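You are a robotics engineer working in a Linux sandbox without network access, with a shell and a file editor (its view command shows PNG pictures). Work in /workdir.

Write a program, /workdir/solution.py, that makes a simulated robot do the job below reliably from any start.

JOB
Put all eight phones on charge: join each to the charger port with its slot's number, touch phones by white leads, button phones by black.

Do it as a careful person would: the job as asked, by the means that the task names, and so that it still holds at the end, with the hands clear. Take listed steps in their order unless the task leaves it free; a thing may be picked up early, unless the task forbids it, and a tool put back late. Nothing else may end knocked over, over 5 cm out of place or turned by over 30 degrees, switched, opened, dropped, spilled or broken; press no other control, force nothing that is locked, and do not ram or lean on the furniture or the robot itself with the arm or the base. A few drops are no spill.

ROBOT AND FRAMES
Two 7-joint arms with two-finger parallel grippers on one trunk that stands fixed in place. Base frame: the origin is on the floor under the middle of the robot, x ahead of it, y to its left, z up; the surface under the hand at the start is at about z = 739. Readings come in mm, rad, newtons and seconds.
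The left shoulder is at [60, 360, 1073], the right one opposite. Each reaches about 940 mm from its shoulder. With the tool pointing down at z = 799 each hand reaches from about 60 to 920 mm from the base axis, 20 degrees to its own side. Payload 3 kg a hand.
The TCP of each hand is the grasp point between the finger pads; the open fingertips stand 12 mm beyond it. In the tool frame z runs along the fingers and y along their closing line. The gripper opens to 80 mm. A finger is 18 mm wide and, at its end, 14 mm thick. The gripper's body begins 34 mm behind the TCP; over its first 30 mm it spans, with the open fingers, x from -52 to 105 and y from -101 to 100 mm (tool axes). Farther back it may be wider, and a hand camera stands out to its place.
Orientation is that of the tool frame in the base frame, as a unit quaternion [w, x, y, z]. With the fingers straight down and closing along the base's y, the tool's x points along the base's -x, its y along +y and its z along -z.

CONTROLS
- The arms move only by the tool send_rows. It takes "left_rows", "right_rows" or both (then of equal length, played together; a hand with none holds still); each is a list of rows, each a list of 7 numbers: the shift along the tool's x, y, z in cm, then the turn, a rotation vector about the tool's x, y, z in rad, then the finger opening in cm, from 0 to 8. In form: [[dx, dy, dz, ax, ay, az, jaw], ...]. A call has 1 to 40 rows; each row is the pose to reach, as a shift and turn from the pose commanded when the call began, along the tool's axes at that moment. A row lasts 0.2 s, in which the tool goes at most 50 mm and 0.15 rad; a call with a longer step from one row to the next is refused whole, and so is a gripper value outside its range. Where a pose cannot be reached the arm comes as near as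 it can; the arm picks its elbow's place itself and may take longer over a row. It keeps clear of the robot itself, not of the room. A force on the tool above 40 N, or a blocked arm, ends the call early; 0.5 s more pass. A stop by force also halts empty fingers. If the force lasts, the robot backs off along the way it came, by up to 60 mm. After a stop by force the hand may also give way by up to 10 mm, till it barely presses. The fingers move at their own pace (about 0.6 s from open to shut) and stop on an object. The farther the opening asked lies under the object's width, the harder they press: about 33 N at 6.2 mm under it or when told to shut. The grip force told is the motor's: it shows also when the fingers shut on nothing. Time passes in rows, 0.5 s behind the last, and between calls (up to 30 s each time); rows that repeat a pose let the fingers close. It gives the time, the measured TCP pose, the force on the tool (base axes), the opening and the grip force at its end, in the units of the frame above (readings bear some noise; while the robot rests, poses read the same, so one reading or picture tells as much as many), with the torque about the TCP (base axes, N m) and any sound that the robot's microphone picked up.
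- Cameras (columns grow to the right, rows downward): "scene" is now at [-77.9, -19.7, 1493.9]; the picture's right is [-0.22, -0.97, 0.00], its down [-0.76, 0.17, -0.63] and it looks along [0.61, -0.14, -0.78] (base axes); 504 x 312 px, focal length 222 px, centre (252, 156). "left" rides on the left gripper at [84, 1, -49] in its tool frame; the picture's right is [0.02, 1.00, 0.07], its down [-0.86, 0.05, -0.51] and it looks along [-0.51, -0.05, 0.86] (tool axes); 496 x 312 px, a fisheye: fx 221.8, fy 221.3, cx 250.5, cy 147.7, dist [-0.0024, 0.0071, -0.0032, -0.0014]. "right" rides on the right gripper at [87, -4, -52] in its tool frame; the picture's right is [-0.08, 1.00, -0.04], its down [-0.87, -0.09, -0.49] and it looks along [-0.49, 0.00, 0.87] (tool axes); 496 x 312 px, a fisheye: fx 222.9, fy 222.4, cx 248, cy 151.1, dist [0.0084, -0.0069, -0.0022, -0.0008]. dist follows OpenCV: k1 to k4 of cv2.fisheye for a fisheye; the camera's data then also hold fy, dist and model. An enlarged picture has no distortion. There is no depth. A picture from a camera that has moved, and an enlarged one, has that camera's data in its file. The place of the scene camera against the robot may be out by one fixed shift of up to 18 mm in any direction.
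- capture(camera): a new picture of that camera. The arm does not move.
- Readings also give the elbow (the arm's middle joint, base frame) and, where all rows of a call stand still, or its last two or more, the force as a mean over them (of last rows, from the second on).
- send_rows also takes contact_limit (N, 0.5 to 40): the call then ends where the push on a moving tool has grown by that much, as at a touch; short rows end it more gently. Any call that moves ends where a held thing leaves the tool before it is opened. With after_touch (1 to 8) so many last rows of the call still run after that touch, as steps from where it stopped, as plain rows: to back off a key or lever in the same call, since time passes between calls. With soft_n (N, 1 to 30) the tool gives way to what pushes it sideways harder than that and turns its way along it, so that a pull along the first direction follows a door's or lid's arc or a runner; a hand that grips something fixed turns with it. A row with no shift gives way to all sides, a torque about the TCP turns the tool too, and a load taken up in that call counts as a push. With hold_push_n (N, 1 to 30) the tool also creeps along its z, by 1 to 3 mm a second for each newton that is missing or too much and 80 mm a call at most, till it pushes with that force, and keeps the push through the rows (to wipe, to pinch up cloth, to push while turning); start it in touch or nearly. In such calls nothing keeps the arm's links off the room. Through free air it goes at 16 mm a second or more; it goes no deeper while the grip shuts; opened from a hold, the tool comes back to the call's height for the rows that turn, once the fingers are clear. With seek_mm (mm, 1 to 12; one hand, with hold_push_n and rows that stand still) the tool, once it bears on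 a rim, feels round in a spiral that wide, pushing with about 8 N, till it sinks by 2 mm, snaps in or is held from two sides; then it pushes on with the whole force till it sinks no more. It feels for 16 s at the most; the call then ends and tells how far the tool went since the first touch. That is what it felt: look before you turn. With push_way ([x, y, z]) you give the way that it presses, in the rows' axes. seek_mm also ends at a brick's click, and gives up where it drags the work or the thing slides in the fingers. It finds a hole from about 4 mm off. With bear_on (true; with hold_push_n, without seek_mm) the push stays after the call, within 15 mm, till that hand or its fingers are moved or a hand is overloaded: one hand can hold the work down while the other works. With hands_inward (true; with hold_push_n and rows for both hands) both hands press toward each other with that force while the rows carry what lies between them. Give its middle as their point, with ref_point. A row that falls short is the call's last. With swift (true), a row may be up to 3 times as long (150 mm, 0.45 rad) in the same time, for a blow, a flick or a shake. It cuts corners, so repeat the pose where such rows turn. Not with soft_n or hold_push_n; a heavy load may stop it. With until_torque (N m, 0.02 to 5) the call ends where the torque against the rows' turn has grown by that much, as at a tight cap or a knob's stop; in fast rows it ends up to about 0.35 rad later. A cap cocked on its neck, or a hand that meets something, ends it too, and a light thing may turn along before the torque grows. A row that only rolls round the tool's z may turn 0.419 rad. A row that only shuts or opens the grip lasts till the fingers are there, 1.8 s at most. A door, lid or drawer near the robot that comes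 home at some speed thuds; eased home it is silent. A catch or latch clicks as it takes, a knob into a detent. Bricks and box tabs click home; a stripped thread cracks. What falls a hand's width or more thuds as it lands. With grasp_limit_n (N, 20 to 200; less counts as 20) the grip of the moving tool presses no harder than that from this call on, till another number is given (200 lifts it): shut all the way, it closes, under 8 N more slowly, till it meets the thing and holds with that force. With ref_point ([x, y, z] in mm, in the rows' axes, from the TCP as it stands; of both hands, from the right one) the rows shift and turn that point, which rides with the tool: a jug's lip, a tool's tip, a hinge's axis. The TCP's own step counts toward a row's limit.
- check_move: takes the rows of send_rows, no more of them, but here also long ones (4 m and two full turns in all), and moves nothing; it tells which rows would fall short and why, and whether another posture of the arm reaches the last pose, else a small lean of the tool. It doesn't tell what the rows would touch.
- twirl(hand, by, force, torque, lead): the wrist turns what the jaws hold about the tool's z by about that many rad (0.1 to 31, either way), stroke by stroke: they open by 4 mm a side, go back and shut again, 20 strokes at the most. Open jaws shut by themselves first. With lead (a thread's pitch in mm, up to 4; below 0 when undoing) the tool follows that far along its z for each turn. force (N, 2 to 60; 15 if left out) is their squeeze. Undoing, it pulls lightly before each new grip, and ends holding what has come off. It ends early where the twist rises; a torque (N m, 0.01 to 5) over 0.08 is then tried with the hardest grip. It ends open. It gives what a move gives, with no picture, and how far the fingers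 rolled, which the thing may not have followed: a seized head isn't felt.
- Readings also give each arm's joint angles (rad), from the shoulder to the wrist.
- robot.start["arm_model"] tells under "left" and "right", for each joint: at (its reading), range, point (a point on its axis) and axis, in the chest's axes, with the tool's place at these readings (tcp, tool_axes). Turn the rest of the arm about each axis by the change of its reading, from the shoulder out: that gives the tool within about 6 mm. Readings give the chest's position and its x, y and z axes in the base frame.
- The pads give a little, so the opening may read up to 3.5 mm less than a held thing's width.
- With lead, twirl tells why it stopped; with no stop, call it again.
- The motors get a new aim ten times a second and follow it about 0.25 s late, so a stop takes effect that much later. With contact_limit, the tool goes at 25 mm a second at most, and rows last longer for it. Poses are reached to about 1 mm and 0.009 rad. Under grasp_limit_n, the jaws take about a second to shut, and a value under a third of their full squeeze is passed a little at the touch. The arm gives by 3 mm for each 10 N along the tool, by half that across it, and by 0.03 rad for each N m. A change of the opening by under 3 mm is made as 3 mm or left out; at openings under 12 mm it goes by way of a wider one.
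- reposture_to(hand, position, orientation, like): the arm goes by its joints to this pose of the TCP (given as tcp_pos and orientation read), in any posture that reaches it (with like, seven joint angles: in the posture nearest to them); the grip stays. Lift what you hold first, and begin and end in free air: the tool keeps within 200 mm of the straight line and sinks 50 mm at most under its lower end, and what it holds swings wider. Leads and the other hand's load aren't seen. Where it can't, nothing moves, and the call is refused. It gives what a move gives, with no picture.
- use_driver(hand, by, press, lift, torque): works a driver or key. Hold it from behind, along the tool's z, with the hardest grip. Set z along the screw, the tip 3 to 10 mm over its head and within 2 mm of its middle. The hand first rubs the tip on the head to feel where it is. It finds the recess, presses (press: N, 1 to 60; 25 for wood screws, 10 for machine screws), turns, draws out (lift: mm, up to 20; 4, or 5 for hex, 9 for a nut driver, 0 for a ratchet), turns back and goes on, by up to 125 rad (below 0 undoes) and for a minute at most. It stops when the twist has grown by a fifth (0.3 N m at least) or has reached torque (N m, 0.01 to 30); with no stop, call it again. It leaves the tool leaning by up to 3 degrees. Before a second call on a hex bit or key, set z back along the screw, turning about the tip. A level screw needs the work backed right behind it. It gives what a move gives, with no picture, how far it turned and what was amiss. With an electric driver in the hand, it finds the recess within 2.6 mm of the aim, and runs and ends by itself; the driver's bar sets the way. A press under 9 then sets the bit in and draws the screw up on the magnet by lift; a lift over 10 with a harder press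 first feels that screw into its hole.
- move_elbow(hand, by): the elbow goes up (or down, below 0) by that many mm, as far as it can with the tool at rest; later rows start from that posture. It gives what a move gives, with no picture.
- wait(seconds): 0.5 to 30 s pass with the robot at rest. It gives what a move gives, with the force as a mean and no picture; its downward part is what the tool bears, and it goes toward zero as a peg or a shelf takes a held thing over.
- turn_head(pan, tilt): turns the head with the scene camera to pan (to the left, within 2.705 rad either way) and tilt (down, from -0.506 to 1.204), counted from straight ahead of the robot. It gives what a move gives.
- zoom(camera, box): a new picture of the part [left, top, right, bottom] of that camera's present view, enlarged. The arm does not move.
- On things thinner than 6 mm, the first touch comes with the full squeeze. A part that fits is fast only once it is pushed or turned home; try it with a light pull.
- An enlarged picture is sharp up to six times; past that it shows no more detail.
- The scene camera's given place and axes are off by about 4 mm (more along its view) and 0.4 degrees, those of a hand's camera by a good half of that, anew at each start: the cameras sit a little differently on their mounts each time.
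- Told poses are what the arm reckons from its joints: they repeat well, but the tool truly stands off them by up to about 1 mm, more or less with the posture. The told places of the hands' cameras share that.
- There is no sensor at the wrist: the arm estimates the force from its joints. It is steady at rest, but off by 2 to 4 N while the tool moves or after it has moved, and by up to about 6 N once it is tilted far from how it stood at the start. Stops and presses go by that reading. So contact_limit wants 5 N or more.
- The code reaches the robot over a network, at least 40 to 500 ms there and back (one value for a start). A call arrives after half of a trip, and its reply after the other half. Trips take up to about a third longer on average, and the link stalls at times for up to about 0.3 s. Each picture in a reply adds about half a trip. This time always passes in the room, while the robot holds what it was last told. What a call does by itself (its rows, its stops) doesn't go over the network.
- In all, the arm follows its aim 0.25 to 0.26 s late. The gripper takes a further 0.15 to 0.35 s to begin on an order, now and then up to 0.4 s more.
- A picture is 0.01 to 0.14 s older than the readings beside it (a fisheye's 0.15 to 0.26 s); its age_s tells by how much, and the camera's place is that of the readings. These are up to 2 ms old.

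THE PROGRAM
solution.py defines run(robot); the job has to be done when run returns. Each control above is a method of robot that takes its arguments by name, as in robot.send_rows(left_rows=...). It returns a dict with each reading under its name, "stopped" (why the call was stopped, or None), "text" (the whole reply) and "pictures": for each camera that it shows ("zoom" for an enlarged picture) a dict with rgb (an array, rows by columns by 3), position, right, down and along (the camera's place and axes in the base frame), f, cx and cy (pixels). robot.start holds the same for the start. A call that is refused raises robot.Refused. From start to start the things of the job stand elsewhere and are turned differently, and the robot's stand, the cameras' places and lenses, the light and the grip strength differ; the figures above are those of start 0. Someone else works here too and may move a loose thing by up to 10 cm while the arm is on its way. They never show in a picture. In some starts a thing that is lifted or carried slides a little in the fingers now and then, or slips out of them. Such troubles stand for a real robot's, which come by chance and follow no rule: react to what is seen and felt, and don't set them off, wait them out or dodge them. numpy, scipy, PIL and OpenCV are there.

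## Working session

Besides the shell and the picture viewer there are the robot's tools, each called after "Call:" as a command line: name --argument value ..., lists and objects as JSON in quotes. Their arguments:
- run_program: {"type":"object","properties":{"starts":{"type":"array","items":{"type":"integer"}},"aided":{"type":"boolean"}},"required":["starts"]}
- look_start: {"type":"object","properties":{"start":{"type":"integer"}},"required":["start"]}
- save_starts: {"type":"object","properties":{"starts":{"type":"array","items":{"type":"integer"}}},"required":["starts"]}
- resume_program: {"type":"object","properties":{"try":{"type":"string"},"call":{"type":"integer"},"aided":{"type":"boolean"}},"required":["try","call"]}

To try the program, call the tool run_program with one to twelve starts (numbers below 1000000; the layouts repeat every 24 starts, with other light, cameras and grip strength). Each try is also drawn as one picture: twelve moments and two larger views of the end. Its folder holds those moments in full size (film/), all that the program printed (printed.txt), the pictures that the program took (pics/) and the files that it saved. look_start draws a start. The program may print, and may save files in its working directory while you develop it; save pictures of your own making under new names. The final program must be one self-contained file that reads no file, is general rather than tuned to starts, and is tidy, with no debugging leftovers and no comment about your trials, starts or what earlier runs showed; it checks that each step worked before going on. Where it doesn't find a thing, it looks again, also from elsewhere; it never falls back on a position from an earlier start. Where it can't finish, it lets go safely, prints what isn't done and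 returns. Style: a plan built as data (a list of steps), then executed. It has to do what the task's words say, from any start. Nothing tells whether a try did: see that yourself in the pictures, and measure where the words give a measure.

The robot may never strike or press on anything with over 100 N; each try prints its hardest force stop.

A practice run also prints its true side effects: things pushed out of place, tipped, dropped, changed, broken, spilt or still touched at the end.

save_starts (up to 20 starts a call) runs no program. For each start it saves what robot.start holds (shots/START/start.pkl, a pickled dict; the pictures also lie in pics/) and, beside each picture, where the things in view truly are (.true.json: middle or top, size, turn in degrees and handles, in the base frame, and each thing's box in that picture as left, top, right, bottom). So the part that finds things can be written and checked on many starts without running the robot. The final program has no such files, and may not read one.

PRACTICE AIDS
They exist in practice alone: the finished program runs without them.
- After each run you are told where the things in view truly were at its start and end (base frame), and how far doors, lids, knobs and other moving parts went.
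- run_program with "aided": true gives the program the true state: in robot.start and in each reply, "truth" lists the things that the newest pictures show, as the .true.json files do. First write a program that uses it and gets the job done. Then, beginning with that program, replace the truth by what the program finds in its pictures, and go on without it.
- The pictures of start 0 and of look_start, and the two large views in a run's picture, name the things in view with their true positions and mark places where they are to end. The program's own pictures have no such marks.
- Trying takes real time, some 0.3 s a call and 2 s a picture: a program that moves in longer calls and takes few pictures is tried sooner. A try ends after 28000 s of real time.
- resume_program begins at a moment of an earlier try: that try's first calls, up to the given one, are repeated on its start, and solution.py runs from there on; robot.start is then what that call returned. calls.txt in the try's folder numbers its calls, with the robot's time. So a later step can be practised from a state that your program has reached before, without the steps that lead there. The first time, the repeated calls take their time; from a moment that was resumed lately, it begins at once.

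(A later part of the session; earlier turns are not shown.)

```bash
cd /workdir && cat parts/60_station.py parts/65_chart.py
```

```text
# ---------------------------------------------------------------- finding the station

def find_station(robot, arms):
    """Find the charger with the head's camera, turning the head if need be."""
    pan, tilt = robot.start["head pan, tilt"]
    size = vec(*robot.start["pictures"]["scene"]["rgb"].shape[1::-1])
    box = np.r_[size // 4, 3 * size // 4].astype(int).tolist()
    for aside, lower in ((0, 0), (0.4, 0), (-0.4, 0), (0, 0.25), (0, -0.25), (0.8, 0), (-0.8, 0)):
        if aside or lower:
            robot.turn_head(pan=pan + aside, tilt=min(tilt + lower, 1.2))
        view = View(robot.zoom(camera="scene", box=box)["pictures"]["zoom"], BASE)
        likeness, frame = match_charger(view, vec(500, -50, BENCH_HEIGHT), (220, 450),
                                        np.radians(span(24, 3)), [0], 3)
        if likeness > 0.65:
            for arm in arms:
                arm.set_frame(frame)
            return
    raise Setback("the charger is nowhere to be seen")


def find_rim(view, place, rim, reach, rise=0.0):
    """Where the mouth of a port or socket shows near its place, and how plainly."""
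    shift, score = fit_outline([view], lambda view, shifts: place + rim + shifts[:, None, None],
                               vec(reach, reach, rise), reach)
    return place + shift, score


def sight_station(arm):
    """Pictures of the ports and sockets with the hand turned several ways."""
    stands = [(vec(20, 0, 290), attitude(np.pi, 0.2)), (vec(60, 0, 260), attitude(np.pi, 0)),
              (vec(110, 0, 270), attitude(arm.side * 1.9, 0.3)),
              (vec(110, 0, 270), attitude(-arm.side * 1.9, 0.3)),
              (vec(30, 0, 250), attitude(np.pi, -0.6))]
    sights = [(CHARGER_TOP * EZ, 130), (vec(128, 88, 144), 85), (vec(128, -88, 144), 85)]
    likeness, pictures = 0.0, []
    arm.other.park()
    for stand in stands:
        if not arm.travel(arm.postures([stand]), FIXTURES):
            continue
        if likeness < 0.65:
            likeness, frame = match_charger(arm.look(CHARGER_TOP * EZ, 190), 0 * EZ, (50, 50),
                                            np.radians(span(4, 0.5)), span(21, 3), 2)
            arm.set_frame(nested(arm.frame, frame) if likeness >= 0.65 else arm.frame)
        else:
            pictures += [arm.look(middle, radius).picture for middle, radius in sights
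                         if unit(arm.camera_place - middle)[2] > 0.55]
    return pictures


def fit_station(arms, pictures, reach):
    """Fit the bench frame and the seats of the hands' cameras to the ports and sockets.

    Returns the places of the sockets and the usual miss.
    """
    first_frame, sightings = arms[-1].frame, []
    for hand, arm in enumerate(arms):
        for picture in pictures[hand]:
            view = View(picture, arm.frame, arm.mount_error)
            for index, (place, rim) in enumerate(LANDMARKS):
                if view.shows(place, 25) and unit(view.place - place)[2] > 0.55:
                    found, score = find_rim(view, place, rim, reach)
                    if score > 0.4:
                        sightings.append((hand, picture, index, view.pixels(found), view.scale(found)))
        if sum(sighting[0] == hand for sighting in sightings) < 12:
            raise Setback(f"the {arm.name} hand sees too little of the station")

    def misfit(values):
        frame = nested(first_frame, (values[:3], turn(EZ * values[3] / 300)))
        mount_errors = values[4:16].reshape(2, 6) / (1, 1, 1, 300, 300, 300)
        places = np.array([place for place, _ in LANDMARKS])
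        places[8:] = places[8:] @ turn(EZ * values[16] / 300) + values[17:]
        misses = [(View(picture, frame, mount_errors[hand]).pixels(places[index]) - pixel) / scale
                  for hand, picture, index, pixel, scale in sightings]
        doubts = values[4:] * np.r_[([0.25] * 3 + [0.5] * 3) * 2, [0.8] * 4]
        return np.r_[np.ravel(misses), doubts], frame, mount_errors, places

    best = least_squares(lambda values: misfit(values)[0], np.zeros(20), loss="soft_l1", f_scale=0.3)
    misses, frame, mount_errors, places = misfit(best.x)
    for arm, arm.mount_error in zip(arms, mount_errors):
        arm.set_frame(frame)
    note("calibrated", len(sightings), np.median(np.abs(misses)), (np.abs(misses) > 1.5).sum(), best.x, frame[0], rotvec_of(frame[1])[2])  # dev
    return dict(zip(SOCKETS, places[8:])), np.median(np.abs(misses))


def calibrate(arms):
    """Settle the bench frame with the hands' cameras; returns the places of the sockets."""
    pictures = [sight_station(arm) for arm in arms]
    fit_station(arms, pictures, 9)
    sockets, miss = fit_station(arms, pictures, 3)
    if miss > 0.7:
        raise Setback("the pictures of the station do not agree")
    return sockets


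# ---------------------------------------------------------------- finding the leads

MAP = grid(np.arange(-230, 330), np.arange(-520, 520), [4])[:, :, 0]
OVER_LANE, OVER_SIDE, OVER_BACK = vec(0, 215, 390), vec(110, 230, 390), vec(185, 90, 410)


def hidden(points, eye, boxes):
    """Which points have one of the boxes between them and the eye."""
    result = np.zeros(points.shape[:-1], bool)
    for row in boxes:
        ends = [(row[:3] + way * (row[3:6] + 2) - points) / (eye - points + 1e-6) for way in (-1, 1)]
        result |= np.minimum(*ends).max(-1).clip(0) < np.maximum(*ends).min(-1)
    return result


def plug_pattern(kind, on_edge):
    """Points on and around a lying plug, and how much of each it covers."""
    width, pin_width = (kind.thick + 1, kind.pin_thick + 1) if on_edge else (kind.width, kind.pin_width)
    points = grid(np.arange(-46, 23), span(14, 1), [0]).reshape(-1, 3)
    x, y = points[:, 0], np.abs(points[:, 1])
    half = np.select([x > kind.pin, x > 0, x >= -BODY, x >= -BODY - SLEEVE],
                     [-9, pin_width / 2, width / 2 + 0.3, 2.8], 1.7)
    cover = cv2.GaussianBlur(np.clip(half - y + 0.5, 0, 1).reshape(69, 29), (0, 0), 0.9).ravel()
    near = (x < kind.pin + 8) & (y < np.where(x < -BODY - SLEEVE, 7, width / 2 + 5))
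    return points[near], cover[near]


class Chart:
    """The bench from above, a pixel to the mm, with the leads that stand out from it."""

    def __init__(self, views):
        image, total = np.zeros(MAP.shape), np.zeros(MAP.shape[:2])
        for view in views:
            pixels = view.pixels(MAP)
            weight = np.clip(np.minimum(pixels, view.size - 1 - pixels).min(-1) / 30, 0, 1)
            weight *= (view.focal / 500) ** 4
            image += view.at_pixels(pixels, 0.7) * weight[..., None]
            total += weight
        eye = views[0].place
        self.side = int(np.sign(eye[1]))
        screens = [*CHARGER, RACK, *PHONES + ball((BODY + SLEEVE) * EZ, 0), MAINS_CORD]
        self.seen = (total > 0) & ~hidden(MAP, eye, screens)
        self.seen &= MAP[..., 1] * self.side > np.where(MAP[..., 0] < -30, -110, -40)
        self.bench = self.seen & ((MAP[..., :2] > BENCH_TOP[0]) & (MAP[..., :2] < BENCH_TOP[1])).all(-1)
        self.image = image / (total[..., None] + 1e-9)
        red, green, blue = np.moveaxis(np.log(self.image + 8), -1, 0)
        self.bright = self.standing_out((green + blue) / 2)
        self.dark = self.standing_out(-red)
        self.grey = self.standing_out(blue - red)
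        self.cords = {"white": self.bright.clip(0, 1),
                      "black": np.sqrt(self.dark.clip(0) * (self.grey + 0.03).clip(0))}
        covered = (self.bright > 0.45) | (self.grey * (self.dark.clip(0) + 0.3) > 0.08)
        self.clutter = np.float32(covered & self.bench)
        self.chargers, self.ends = [], []

    def standing_out(self, layer):
        """A layer less the bare bench around each point."""
        usual = np.median(layer[self.bench])
        coded = np.where(self.bench, np.clip(128 + 110 * (layer - usual), 0, 255),
                         255 * (MAP.sum(-1) % 2))
        ground = (cv2.medianBlur(coded.astype(np.uint8), 51) - 127.5) / 110 + usual
        return ((layer - ground) * self.seen).astype(np.float32)

    @staticmethod
    def read(layer, points):
        return sample(layer, (points - MAP[0, 0])[..., 1::-1])

    def plug_near(self, spot, kind, colour, on_edge):
        """The plug of that kind which matches best around a spot."""
        layer = self.bright if colour == "white" else self.grey
        points, cover = plug_pattern(kind, on_edge)
        points = points + BODY / 2 * EX
        yaw = 0.0
        for shifts, turns, stride in ((grid(span(21, 3), span(2, 2), [0]), span(180, 10), 3),
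                                      (grid(span(2, 1), span(1.5, 0.75), [0]), span(8, 2), 1)):
            shifts, yaws = shifts.reshape(-1, 3), yaw + np.radians(turns)
            across = np.swapaxes(turn(yaws[:, None] * EZ), 1, 2)
            values = self.read(layer, spot + (shifts[:, None] + points[::stride]) @ across[:, None])
            values = values.clip(-0.05)
            likeness = (unit(values - values.mean(-1, keepdims=True))
                        @ unit(cover[::stride] - cover[::stride].mean()))
            i, j = np.unravel_index(likeness.argmax(), likeness.shape)
            spot, yaw = spot + shifts[j] @ across[i], yaws[i]
        place = vec(*spot[:2], kind.thick / 2) + BODY / 2 * heading(yaw)
        return Plug(kind, colour, place, yaw, likeness[i, j])

    def likely_plugs(self, colour):
        """What looks like loose plugs of one colour."""
        layer, faintest = (self.bright, 0.4) if colour == "white" else (self.grey, 0.1)
        disc = cv2.getStructuringElement(cv2.MORPH_ELLIPSE, (7, 7))
        thick = cv2.GaussianBlur(cv2.morphologyEx(layer * self.bench, cv2.MORPH_OPEN, disc), (0, 0), 6)
        peaks = (thick == cv2.dilate(thick, np.ones((9, 9)))) & (thick > faintest / 2)
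        found = [self.plug_near(spot, kind, colour, on_edge)
                 for spot in MAP[peaks][np.argsort(-thick[peaks])[:40]]
                 for kind in (CHARGER_PLUG, PHONE_PLUGS[colour]) for on_edge in (False, True)]
        kept = []
        for plug in sorted(found, key=lambda plug: -plug.likeness):
            tail = plug.at(np.arange(-45, -10)[:, None])
            is_white = np.median(self.read(self.bright, tail)) > 0.45
            apart = [np.linalg.norm(plug.at(-BODY / 2) - other.at(-BODY / 2)) for other in kept]
            whole = self.read(np.float32(self.seen), plug.at(vec(3, -12, -27)[:, None])).min() > 0.5
            if plug.likeness > 0.72 and whole and is_white == (colour == "white") and min(apart, default=99) > 10:
                kept.append(plug)
        return kept

    def trace(self, plug, end=None):
        """The cord from a plug on, in steps of 4 mm, and how plainly it shows (up to an end plug)."""
        layer, in_sight = self.cords[plug.colour], np.float32(self.bench)
        full = np.median(self.read(layer, plug.at(-BODY - SLEEVE - np.arange(8)[:, None]))) + 1e-3
        tracks, angles, scores = plug.at(-BODY - SLEEVE)[None, None], vec(plug.yaw + np.pi), vec(0)
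        bends, last_bends, arrivals = span(0.45, 0.05), vec(0), []
        for step in range(1, int(CORD / 4) + 5):
            tried = angles[:, None] + bends
            points, aside = tracks[:, -1:] + 4 * heading(tried), 4 * heading(tried + np.pi / 2)
            on, left, right = (np.minimum(self.read(layer, points + way * aside) / full, 1.1)
                               for way in (0, 1, -1))
            gain = np.where(self.read(in_sight, points) > 0.5, on - 0.4 * np.minimum(left, right), 0.55)
            totals = scores[:, None] + gain - 2 * bends ** 2 - 12 * (bends - last_bends[:, None]) ** 2
            if end:
                to_go = np.linalg.norm(points - end.at(-BODY - SLEEVE), axis=-1)
                totals -= 0.3 * (to_go - max(CORD + 8 - 4 * step, 5)).clip(0)
            order = np.argsort(-totals, axis=None)[:4000]
            cells = np.rint(np.dstack([points[..., :2] / 2.5, tried / 0.2])).reshape(-1, 3)[order]
            order = order[np.sort(np.unique(cells @ (1e6, 1e3, 1), return_index=True)[1])[:700]]
            i, j = np.unravel_index(order, totals.shape)
            tracks = np.concatenate([tracks[i], points[i, j, None]], 1)
            angles, scores, last_bends = tried[i, j], totals[i, j], bends[j]
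            if end and abs(4 * step - CORD) < 20:
                there = (to_go[i, j] < 5) & (np.cos(angles - end.yaw) > 0.8)
                arrivals += list(zip(tracks[there], scores[there] / step))
        return max(arrivals, key=lambda arrival: arrival[1], default=(tracks[0], 0.0))

    def cord(self, plug):
        """Points along a plug and its cord."""
        return np.vstack([plug.at(vec(5, -5, -15, -25)[:, None]), self.trace(plug)[0]])

    def partner(self, plug):
        """The end that the cord from a charger plug leads to, if it shows."""
        scores = {end: self.trace(plug, end)[1] for end in self.ends}
        note("partners", plug.place[:2].round(), [round(float(t), 2) for t in scores.values()])  # dev
        return max((end for end in scores if scores[end] > 0.7), key=scores.get, default=None)

    def littered(self, centre, yaw, along, across, but=()):
        """How many square mm of leads lie in two strips beside a line, but for one given cord."""
        points = grid(np.arange(*along), np.r_[np.arange(*across), -np.arange(*across)], [0])
        points = centre + points.reshape(-1, 3) @ turn(EZ * yaw).T
        points = points[self.read(self.clutter, points) > 0.5]
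        if len(but) and len(points):
            points = points[np.linalg.norm((points[:, None] - but)[..., :2], axis=-1).min(1) > 11]
        return len(points)


def survey(arms, side, stand, colour):
    """Chart one side of the bench with its plugs of one colour, by that side's arm if it reaches the stand."""
    pose = stand * (1, side, 1), attitude(side * np.pi / 2, 0.2)
    tiles = [(50, 200, 340), (-75, 90, 165), (-75, 340, 165), (180, 340, 165), (200, 120, 165)]
    for arm in sorted(arms, key=lambda arm: arm.side != side):
        goals = arm.postures([pose], WITH_CORDS)
        if len(goals):
            arm.other.park()
        if arm.travel(goals):
            chart = Chart([arm.look(vec(x, side * y, 0), radius) for x, y, radius in tiles])
            cv2.imwrite(f"chart{'RLL'[side + 1]}{CALLS[0]:04d}.png", chart.image[::-1, ::-1, ::-1].astype(np.uint8))  # dev
            for likely in chart.likely_plugs(colour)[:6]:
                plug, score = recognise([arm.look(likely.at(-10), 60)], likely, vec(5, 3, 0, 1.57, 0.2, 0.12))
                if plug.likeness + score > 1.25:
                    (chart.chargers if plug.kind is CHARGER_PLUG else chart.ends).append(replace(plug, pitch=0.0))
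            note("plugs", [(p.kind.width, *p.place[:2].round().astype(int).tolist(), round(np.degrees(p.yaw)), round(np.degrees(p.roll)), round(float(p.likeness), 2)) for p in chart.chargers + chart.ends])  # dev
            return chart
    return None
```

```bash
cd /workdir && cat parts/70_handle.py
```

```text
# ---------------------------------------------------------------- seeing a plug

def outermost(width, thick, radius, way):
    """The point of a rounded cross-section that lies farthest in a direction."""
    return np.sign(way) * vec(0, width / 2 - radius, thick / 2 - radius) + radius * way


def plug_edges(kind, eyes, whole=True):
    """The outlines (n, m, 2, 3) of a plug, or of its front, from the eyes (n, 3), all in its own frame."""
    toward = unit(eyes * (0, 1, 1))
    aside = np.cross(toward, EX)
    body, pin = (kind.width, kind.thick, BODY_ROUND), (kind.pin_width, kind.pin_thick, kind.pin_round)
    tip = np.subtract(pin, kind.pin_round * vec(1, 1, 0.5))
    tip_ridge = outermost(*tip, toward) * np.sign(kind.pin - eyes[:, :1]) + kind.pin * EX
    front_ridge = np.where(eyes[:, :1] > 0, outermost(*pin, toward), outermost(*body, toward))
    back_ridge = outermost(*body, toward) - BODY_ROUND * toward - BODY * EX
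    edges = []
    for way in (aside, -aside):
        side, pin_side = outermost(*body, way), outermost(*pin, way)
        edges += [(side - near * EX, side - far * EX)
                  for near, far in ((1, 4), (4, 7), (7, 12), (12, 17), (17, 22))[:5 if whole else 2]]
        edges += [(pin_side + x * EX, pin_side + (x + 0.33 * kind.pin) * EX) for x in kind.pin * vec(0.22, 0.55)]
        edges += [(tip_ridge, outermost(*tip, way) + kind.pin * EX),
                  (front_ridge, np.where(eyes[:, :1] > 0, pin_side, side))]
        edges += [(back_ridge, side - BODY_ROUND * way - BODY * EX),
                  (2.65 * way - (BODY + 2) * EX, 2.3 * way - (BODY + SLEEVE - 1) * EX)] * whole
    return np.moveaxis(np.array(edges), 2, 0)


def fit_plug(views, kind, pose, limits, front_only=()):
    """The plug's pose near a given one, and how well it shows; some views may show its front only.

    The limits are shifts along its axes and turns about them, counted at the middle of its body.
    """
    def poses(values):
        axes = pose[1] @ turn(values[:, 3:] * (0, 1, 1)) @ turn(values[:, 3:] * (1, 0, 0))
        return pose[0] + (values[:, :3] - BODY / 2 * EX) @ pose[1].T + BODY / 2 * axes[..., 0], axes

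    def outline(view, values):
        places, axes = poses(values)
        eyes = ((view.place - places)[:, None] @ axes)[:, 0]
        edges = plug_edges(kind, eyes, view not in front_only)
        return places[:, None, None] + edges @ np.swapaxes(axes, 1, 2)[:, None]

    values, score = fit_outline(views, outline, limits, limits[:2].max())
    found = tuple(part[0] for part in poses(values[None]))
    note("fit", views[0].picture["call"], kind.width, score, values[:3], np.degrees(values[3:]))  # dev
    keep(f"fit{views[0].picture['call']}" if pose[1][2, 0] < -0.8 else f"lie{kind.width:.0f}_{views[0].picture['call']}", (*views, kind.width, found, pose, limits))  # dev
    return found, score


def recognise(views, plug, *stages):
    """The lying plug that the views show near a supposed one, fitted within ever closer limits, and how well."""
    fits = []
    for kind in (CHARGER_PLUG, PHONE_PLUGS[plug.colour]):
        place, axes = plug.pose
        for limits in stages:
            (place, axes), score = fit_plug(views, kind, (vec(*place[:2], 6.5), axes), limits)
        yaw, pitch, roll = Rotation.from_matrix(axes).as_euler("ZYX")
        fits.append((Plug(kind, plug.colour, place, yaw, plug.likeness, pitch, roll), score))
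    best = max(fits, key=lambda fit: fit[1])[0]; note("identify" if len(stages) == 1 else "lies", plug.colour, plug.kind.width, plug.likeness, "is", best.kind.width, *[f[1] for f in fits], best.place, np.degrees([best.yaw, best.pitch, best.roll]))  # dev
    return max(fits, key=lambda fit: fit[1] + 0.005 * (fit[0].kind is plug.kind))


def look_closer(arm, plug, above):
    """The plug as it shows from two places above it."""
    forward, aside = (unit(axis * (1, 1, 0)) for axis in above[1].T[:2])
    shifts = [-55 * forward + 25 * aside, -55 * forward - 25 * aside, 45 * aside, -45 * aside, 45 * forward]
    views = []
    for pose in next((pair for pair in ([shifted(above, shift), above] for shift in shifts)
                      if arm.can_follow(pair, 12)), [above]):
        if not arm.follow([pose], jaw=70):
            raise Setback("the hand met something above the plug")
        views.append(arm.look(plug.at(-9), 36))
    plug, score = recognise(views, plug, vec(7, 6, 3.3, 1.57, 0.2, 0.15), vec(2, 2, 3.3, 1.57, 0.25, 0.06))
    if score < 0.3:
        raise Setback("the plug is not where it was")
    return plug


# ---------------------------------------------------------------- taking hold of a lead

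PADS_GIVE = 0.5
# Turn and lift of a hand that takes a plug by its front and leaves the rest of it to the other hand.
FLAT_STANCES = [(0, -0.1), (np.pi, 0), (0, 0.25), (np.pi, -0.25), (0, 0.45)]
EDGE_STANCES = [(0, -0.3), (0, -0.1)]


def finger_drop(tool):
    """How far the fingers reach under the TCP."""
    return 12 * abs(tool[2, 2]) + 9 * abs(tool[2, 0])


@dataclass
class Hold:
    """A place to take a lead, so far behind the root of a plug's pin; yaw is the way toward its tip."""
    plug: Plug
    behind: float
    centre: np.ndarray
    yaw: float
    skew: float
    lift: float
    jaw: float

    def tool(self, turned, lift):
        return attitude(self.yaw + self.skew + turned, lift)

    def pose(self, centre=None, turned=0.0):
        tool = self.tool(turned, self.lift)
        centre = self.centre if centre is None else centre
        return vec(*(centre - 5 * tool[:, 2])[:2], finger_drop(tool)), tool

    @property
    def opening(self):
        return [raised(self.pose(), 100), self.pose()]

    def litter(self, chart):
        """How much of any lead lies where the fingers come down."""
        return chart.littered(self.centre, self.yaw + self.skew, (-10, 11), (self.jaw / 2 - 1, self.jaw / 2 + 15))


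def front_holds(chart, plug, obstacles):
    holds = [Hold(plug, 5 * abs(lift) - 2.5, plug.at(2.5 - 5 * abs(lift)), plug.yaw, skew, lift, plug.kind.width + 9)
             for skew, lift in (EDGE_STANCES if plug.on_edge else FLAT_STANCES)]
    note("front", plug.kind.width, plug.place, np.degrees(plug.yaw), [(h.litter(chart), round(hand_gap(h.pose(), obstacles))) for h in holds])  # dev
    return [hold for hold in holds if hold.litter(chart) < 10 and hand_gap(hold.pose(), obstacles) > 7]


def any_holds(chart, plug, obstacles):
    """The places on a plug and its cord where the hand has room, each with its drawback."""
    cord = chart.cord(plug)[4:]
    grips = [Hold(plug, 11, plug.at(-11), plug.yaw, 0, 0, plug.kind.width + 9)]
    for i in range(4, 62, 2):
        if chart.read(chart.clutter, cord[i - 2:i + 3]).min() > 0.5:
            grips += [Hold(plug, BODY + SLEEVE + 4 * i, cord[i], bearing(cord[i - 2] - cord[i + 2]), skew, 0,
                           17 + 22 * abs(np.tan(skew))) for skew in span(1, 0.25)]
    holds = []
    for grip in grips:
        litter = grip.litter(chart)
        for lift in (0, 0.25, -0.25, -0.45) if litter < (130 if grip.behind < BODY else 10) else ():
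            holds += [(grip.behind + 100 * (grip.behind > BODY) + 2 * grip.jaw + 2 * litter + 100 * abs(lift),
                       replace(grip, skew=grip.skew + flip, lift=lift)) for flip in (0, np.pi)]
    return [(drawback, hold) for drawback, hold in holds if hand_gap(hold.pose(), obstacles) > 7]


def check_grip(arm, kind=None):
    """Make sure that the fingers hold a plug of that kind, or else any part of a lead."""
    least, most = (kind.thick - 1.8, np.hypot(kind.width, kind.thick)) if kind else (1, 19)
    if not least < arm.opening < most:
        raise Setback("the fingers do not hold what they should")


def close_on(arm, kind=None):
    arm.glide(jaw=0, rest=2)
    note("closed", arm.name, kind and kind.width, arm.opening, arm.reading("finger_force"), arm.force)  # dev
    check_grip(arm, kind)


def reach_and_close(arm, poses, kind, play):
    """Go along the poses and shut the fingers on a plug, or else draw back."""
    arm.glide(jaw=kind.width + play, rest=3)
    try:
        if not arm.follow(poses[1:], pace=5, contact_limit=10):
            raise Setback("the fingers met something on their way to the plug")
        close_on(arm, kind)
    except Setback:
        arm.glide(jaw=kind.width + play, rest=2)
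        arm.follow(poses[-2::-1])
        raise


def take_hold(arm, hold, kind=None):
    """From above a hold, feel the way down to the bench and shut the fingers; returns how high they stand."""
    if hold.behind < BODY:
        plug = hold.plug = look_closer(arm, hold.plug, raised(hold.pose(), 70))
        hold.centre, hold.yaw, hold.jaw = plug.at(-hold.behind), plug.yaw, plug.kind.width + 9
        if kind not in (None, plug.kind):
            raise Setback("the plug is of another kind")
    pose = hold.pose()
    if arm.follow([raised(pose, 30)], jaw=hold.jaw, rest=1) and arm.follow([raised(pose, 12)], pace=10):
        arm.follow([raised(pose, -6)], pace=1.0, contact_limit=6)
    rise = arm.measured()[0][2] - pose[0][2] + (0.7 if hold.behind < BODY else 0.3)
    note("touch", rise, arm.force)  # dev
    if rise > 6.5:
        raise Setback("the fingers met something above the bench")
    arm.follow([raised(pose, rise)])
    close_on(arm, kind)
    return rise


def carry(arm, stops, kind=None):
    """Take what the fingers hold through poses or postures."""
    for stop in stops:
        if isinstance(stop, tuple):
            arrived = arm.follow([stop])
        else:
            arrived = arm.swing(stop) or not arm.reply["stopped"] and arm.follow([arm.linkage.pose(stop)])
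        if not arrived:
            raise Setback("the hand was stopped with the lead")
        if np.linalg.norm(arm.force) > 9: note("FORCE", arm.force)  # dev
        check_grip(arm, kind)


def release(arm):
    """Open the fingers, then spread them so that no cord stays on their pads, and draw them up."""
    arm.glide(jaw=min(max(arm.opening + 10, 20), 80), rest=2)
    arm.glide(arm.position + 10 * EZ)
    room = gap(placed(HAND[:16], arm.position, arm.tool), HAND[:16, 3], FIXTURES)
    arm.glide(jaw=np.clip(10 + 2 * room, arm.jaw, 80), rest=3)
    arm.glide(vec(*arm.position[:2], max(arm.position[2], 112)), pace=30)


def put_down(arm, places):
    """Take the lead by some places to a spot on the bench and let go of it, or else where the hand is."""
    note("PUT DOWN", arm.name, arm.opening, places[-1])  # dev
    in_front = vec(min(arm.position[0], -70), arm.position[1], max(arm.position[2], 150))
    try:
        arm.other.park()
        for turned in (0, 0.8, -0.8, 1.6, -1.6):
            tool = turn(EZ * turned) @ plumb(arm.tool)
            low = places[-1] + 38 * EZ, tool
            chain = arm.onward([(in_front, plumb(arm.tool)), *((place, tool) for place in places[:-1])],
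                               [raised(low, 70), low])
            if chain:
                return carry(arm, [*chain, low])
    finally:
        release(arm)


# ---------------------------------------------------------------- from hand to hand

SLANT = 0.6   # of the right hand's fingers against the plug, so that its cord passes the gripper
IN_HAND = turn(EY * SLANT) @ vec(-2, 0, 25), turn(EY * SLANT) @ np.column_stack([EZ, -EY, EX])


def meetings(place):
    """Poses in which a plug can pass from the left hand to the right, with its cord hanging between them."""
    between = turn(EX * (np.pi / 2 - SLANT) / 2) @ np.column_stack([-EZ, EX, -EY])
    return [(place + ahead * EX, turn(EY * tilt) @ between) for tilt in (0.9, 1.15, 0.65, -0.7) for ahead in (0, 25)]


def drawn_back(pose):
    return shifted(pose, -70 * pose[1][:, 2])


def taking(meeting):
    """The right hand's way to a plug that is held out: square to its face, which keeps the cord behind the fingers."""
    pose = holding(meeting, IN_HAND)
    return [shifted(pose, 60 * meeting[1][:, 2]), pose]


def roll_in_grip(plug, opening):
    """How a plug is rolled between the fingers: mostly flat or on edge, but it may jam by its corners."""
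    kind, rolls = plug.kind, np.radians(span(90, 3))
    across = np.column_stack([0 * rolls, np.cos(rolls), np.sin(rolls)])
    widths = 2 * np.sum(outermost(kind.width, kind.thick, BODY_ROUND, across) * across, 1)
    doubts = (((widths - PADS_GIVE - opening) / 0.4) ** 2 + (np.sin(rolls - plug.roll) / 0.3) ** 2
              + 4 * (np.abs(np.sin(2 * rolls)) > 0.01))
    return 0.0 if kind.pin_round else rolls[doubts.argmin()]


def held_pose(plug, tool_pose, roll=0.0):
    """The pose in the tool frame that a lying plug takes when the fingers shut on it."""
    place, axes = relative(plug.pose, tool_pose)
    along = unit(axes[:, 0] * (1, 0, 1))
    squared = np.column_stack([along, EY, np.cross(along, EY)])
    return place * (1, 0, 1), squared @ turn(EX * roll)


def offers(hold, held, start, place):
    """Ways for the left hand from a hold, by a start, to a meeting; each with the plug's pose there."""
    tool = hold.tool(0, 0)
    for meeting in meetings(place):
        sides = [holding((meeting[0], meeting[1] @ turn(EX * roll)), held) for roll in (0, np.pi)]
        offer = max(sides, key=lambda pose: pose[1][:, 2] @ (meeting[1][:, 2] - 0.5 * EZ))
        taker = [ball(*sphere) for sphere in zip(placed(HAND, *holding(meeting, IN_HAND)), HAND[:, 3])]
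        least = wrapped(bearing(plumb(offer[1])[:, 0]) - bearing(tool[:, 0]))
        for turned in (least, least - np.copysign(2 * np.pi, least)) if hand_gap(offer, taker[16:]) > 5 else ():
            through = [(start + share * (meeting[0] - start), turn(EZ * share * turned) @ tool)
                       for share in np.linspace(0, 1, 4)]
            yield Way(hold.opening, through, [offer, drawn_back(offer)]), meeting


def hold_out(arm, hold, start, place):
    """From above a plug, take it by its front and hold it out at a meeting; returns its pose there."""
    kind = hold.plug.kind
    take_hold(arm, hold, kind)
    held = held_pose(hold.plug, arm.measured(), roll_in_grip(hold.plug, arm.opening))
    if roll_in_grip(hold.plug, arm.opening): note("ROLLED", np.degrees(roll_in_grip(hold.plug, arm.opening)))  # dev
    carry(arm, hold.opening[:1], kind)
    for way, meeting in offers(hold, held, start, place):
        chain = arm.onward(way.through, way.ending)
        if chain and len(arm.other.postures(taking(meeting))):
            carry(arm, chain, kind)
            note("offered", meeting[0], arm.opening, arm.joints)  # dev
            return meeting
    raise Setback("the hands can't meet")


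def take_over(arm, kind, meeting, way_on):
    """Take the plug from the other hand; returns the postures that lead to the ending of its way on."""
    giver, opening = arm.other, taking(meeting)
    chain = begin(arm, Way(opening, [(meeting[0], plumb(opening[0][1])), *way_on.through], way_on.ending))
    reach_and_close(arm, opening, kind, 14)
    giver.glide(jaw=giver.opening + 10, rest=2)
    giver.follow([drawn_back((giver.position, giver.tool))])
    giver.park()
    return chain


# ---------------------------------------------------------------- plugging in

UPRIGHT = np.column_stack([-EZ, -EY, -EX])
PROBES = [(0, 0), (0, 0), (1.3, 0), (-1.3, 0), (0, 1.2), (0, -1.2), (2.6, 0), (-2.6, 0)]
HOVER = 7.0


def poised(mouth, kind, held, depth=0.0):
    """The tool's pose that has the plug upright with its tip that deep in the mouth."""
    roll = np.arctan2(held[1][1, 2], -held[1][1, 1]) if kind.pin_round else 0
    return holding((mouth + (kind.pin - depth) * EZ, UPRIGHT @ turn(EX * roll)), held)


def way_in(mouth, kind):
    """The right hand's last poses, down to the seat."""
    stops = [(-25, 30, 95), (-18, 3, 45), (-18, 3, 14)] if kind is CHARGER_PLUG else [(-25, 0, 60), (-5, 0, 15)]
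    return [shifted(poised(mouth, kind, IN_HAND), stop) for stop in [*stops, -kind.pin * EZ]]


def watch(arm, mouth):
    """Put the left hand where its camera sees a mouth from the side."""
    for azimuth in (1.4, 1.5, 1.25):
        toward = -np.cos(0.45) * heading(azimuth) - np.sin(0.45) * EZ
        across = unit(np.cross(toward, EZ))
        upright = np.column_stack([across, np.cross(toward, across), toward])
        stands = [holding((mouth - distance * toward, upright @ turn(EZ * roll)), (arm.lens_place, arm.lens_axes))
                  for distance in (320, 400) for roll in np.pi + vec(0, 0.8, -0.8, 1.6, -1.6)]
        for stand in stands:
            if arm.travel(arm.postures([stand], WITH_CORDS + [row + ball(0 * EZ, 25) for row in arm.other.bulk()])):
                note("watch", azimuth, stand[0], arm.joints)  # dev
                return
    raise Setback("the left hand can't watch the plug go in")


class Insertion:
    """The right hand seats the plug that it holds, guided by the cameras of both hands."""

    def __init__(self, arm, kind, mouth):
        self.arm, self.kind, self.mouth = arm, kind, mouth
        self.held = IN_HAND
        self.camera_errors = np.zeros((2, 3))

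    @property
    def tip(self):
        place, axes = nested(self.arm.measured(), self.held)
        return place + self.kind.pin * axes[:, 0]

    @property
    def sunk(self):
        return self.mouth[2] - self.tip[2]

    def poise(self, depth, aside=(0, 0), pace=2):
        self.arm.follow([poised(self.mouth + vec(*aside, 0), self.kind, self.held, depth)], pace=pace)

    def sight(self, reach):
        """See how the plug stands to the mouth, and take that as the way it is held."""
        views = [arm.look((self.mouth + self.tip) / 2 + 12 * EZ, 33) for arm in (self.arm, self.arm.other)]
        for view, error, most in zip(views, self.camera_errors, (1.3, 2.8)):
            if self.sunk < -4:
                found, score = find_rim(view, self.mouth, self.kind.rim, most, most)
                ray = unit(self.mouth - view.place)
                miss = np.cross(ray, np.cross(found - self.mouth, ray))
                error[:] = miss if score > 0.45 and np.linalg.norm(miss) < most else error
                note("  mouth", miss, score)  # dev
            view.place = view.place - error
        limits = reach * vec(1, 0.5, 1, 0.12 * (self.arm.opening > self.kind.width), 0.03, 0.015)
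        pose, score = fit_plug(views, self.kind, nested(self.arm.measured(), self.held), limits, views[1:])
        if score > 0.3:
            self.held = relative(pose, self.arm.measured())

    def push_on(self, most, travel):
        """Push down step by step till the force reads that much; True once the plug snaps home."""
        arm = self.arm
        for _ in range(int(travel / 2.5)):
            if "snap" in arm.heard or arm.force[2] > most or not arm.glide(arm.position - 2.5 * EZ, pace=1.5):
                break
            note("  push", self.sunk, arm.force, arm.opening)  # dev
        return "snap" in arm.heard

    def rock(self):
        """Tip a jammed plug a little each way, till it slips on; True if it snaps home."""
        arm, sunk = self.arm, self.sunk
        position, tool = arm.position, arm.tool
        pivot = self.tip + position - arm.measured()[0]
        for axis in (EY, -EY, EX, -EX, 0 * EZ):
            tilt = turn(0.045 * axis)
            arm.follow([(pivot + tilt @ (position - pivot), tilt @ tool)], rest=1)
            note("  rock", axis, self.sunk, arm.force)  # dev
            if "snap" in arm.heard or self.sunk > sunk + 1.5:
                break
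        return "snap" in arm.heard

    def sweep(self):
        """Skim the tip over the port, to push aside a cord that lies across it."""
        for depth, aside in ((-14, (-22, 12)), (-0.7, (-22, 12)), (-0.7, (6, 2.5))):
            self.poise(depth, aside, pace=5)

    def probe(self, aside):
        """Lower the plug and push, harder once it has entered; True if it snaps home."""
        arm, pin = self.arm, self.kind.pin
        self.poise(-1.9, aside)
        aim = 2 * vec(*aside) - (self.tip - self.mouth)[:2]
        self.poise(-1.3, aim)
        unloaded = arm.force[2]
        self.poise(5, aim, pace=1.5)
        note("  probe", aside, self.sunk, arm.force - unloaded * EZ, self.tip - self.mouth)  # dev
        snapped = self.push_on(unloaded + 13, pin + 10) or self.sunk > 1.2 and (
            self.push_on(unloaded + 18, pin + 5) or self.rock() or self.push_on(unloaded + 23, pin))
        if snapped: note("SEATED", self.kind.width, aside, self.sunk, arm.force[2] - unloaded, self.tip - self.mouth)  # dev
        arm.glide(vec(*arm.position[:2], arm.measured()[0][2]), pace=4)
        return snapped

    def loosen(self):
        """Open the fingers just clear of the plug, away from its neighbour."""
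        arm = self.arm
        arm.glide(arm.position + 0.7 * EY, jaw=max(arm.opening + 3.3, 12.2), rest=2)

    def press_home(self):
        """Press on the back of a plug that stands part of the way in."""
        arm = self.arm
        note("PRESS HOME", self.sunk)  # dev
        above = self.tip + (self.kind.pin + BODY + 2) * EZ - arm.tool @ vec(9, 0, 12)
        self.loosen()
        arm.glide(vec(*arm.position[:2], above[2]), above, pace=5)
        arm.glide(jaw=6.2, rest=3)
        snapped = self.push_on(arm.force[2] + 29, self.kind.pin + 14)
        arm.glide(above, pace=5)
        return snapped

    def seat(self):
        """From in front of the mouth, bring the plug in; True if it snaps home."""
        arm, pin = self.arm, self.kind.pin
        arm.heard = ""
        self.sight(7)
        if self.kind is CHARGER_PLUG:
            self.poise(-HOVER, (-18, 2.5), pace=6)
        self.poise(-HOVER, (0, 2.5 * (self.kind is CHARGER_PLUG)), pace=6)
        for aside in PROBES:
            self.sight(2.5)
            if self.kind is CHARGER_PLUG:
                self.sweep()
            if self.probe(aside):
                return True
            self.sight(5)
            note("  no snap, sunk", self.sunk)  # dev
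            if self.sunk > max(pin / 2, 3.5):
                return self.press_home()
            arm.glide(arm.position + (HOVER + self.sunk) * EZ, pace=2)
            if self.tip[2] > arm.position[2] - finger_drop(arm.tool) - 0.6 * pin:
                break
        return False

    def let_go(self):
        """Draw the fingers off the plug and straighten the hand on the way up."""
        arm = self.arm
        self.loosen()
        position, tool = arm.position, arm.tool
        arm.glide(position + vec(-20, 0, 2), pace=8)
        keep(f"after{CALLS[0]}", (arm.other.look(self.mouth + 40 * EZ, 110),))  # dev
        arm.follow([(position + shift, turn(EY * angle) @ tool)
                    for shift, angle in (((-32, 8, 47), 0.1), ((-48, 20, 130), 0.4))])


def pull_out(arm, port, way_on):
    """Draw a plug out of its port; returns the postures that lead to the ending of its way on."""
    *approach, seat = way_in(port, CHARGER_PLUG)
    opening = [*approach[:2], shifted(seat, (-5, 1.2, 22)), shifted(seat, (0, 1.2, 0))]
    chain = begin(arm, Way(opening, [(vec(-70, port[1], HANGING), plumb(seat[1])), *way_on.through], way_on.ending))
    note("UNPLUG")  # dev
    reach_and_close(arm, opening, CHARGER_PLUG, 3.5)
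    arm.follow([seat, raised(seat, 22)], pace=2)
    carry(arm, opening[1::-1], CHARGER_PLUG)
    return chain


def plug_in(arm, kind, chain, mouth):
    """Carry the plug in the right hand to a mouth and seat it there."""
    approach = way_in(mouth, kind)[:-1]
    carry(arm, [*chain, *approach], kind)
    insertion, seated = Insertion(arm, kind, mouth), False
    try:
        watch(arm.other, mouth)
        seated = insertion.seat()
    finally:
        if seated or arm.jaw:
            insertion.let_go()
        else:
            arm.follow(approach[::-1])
    if not seated:
        raise Setback("the plug does not go in")
```

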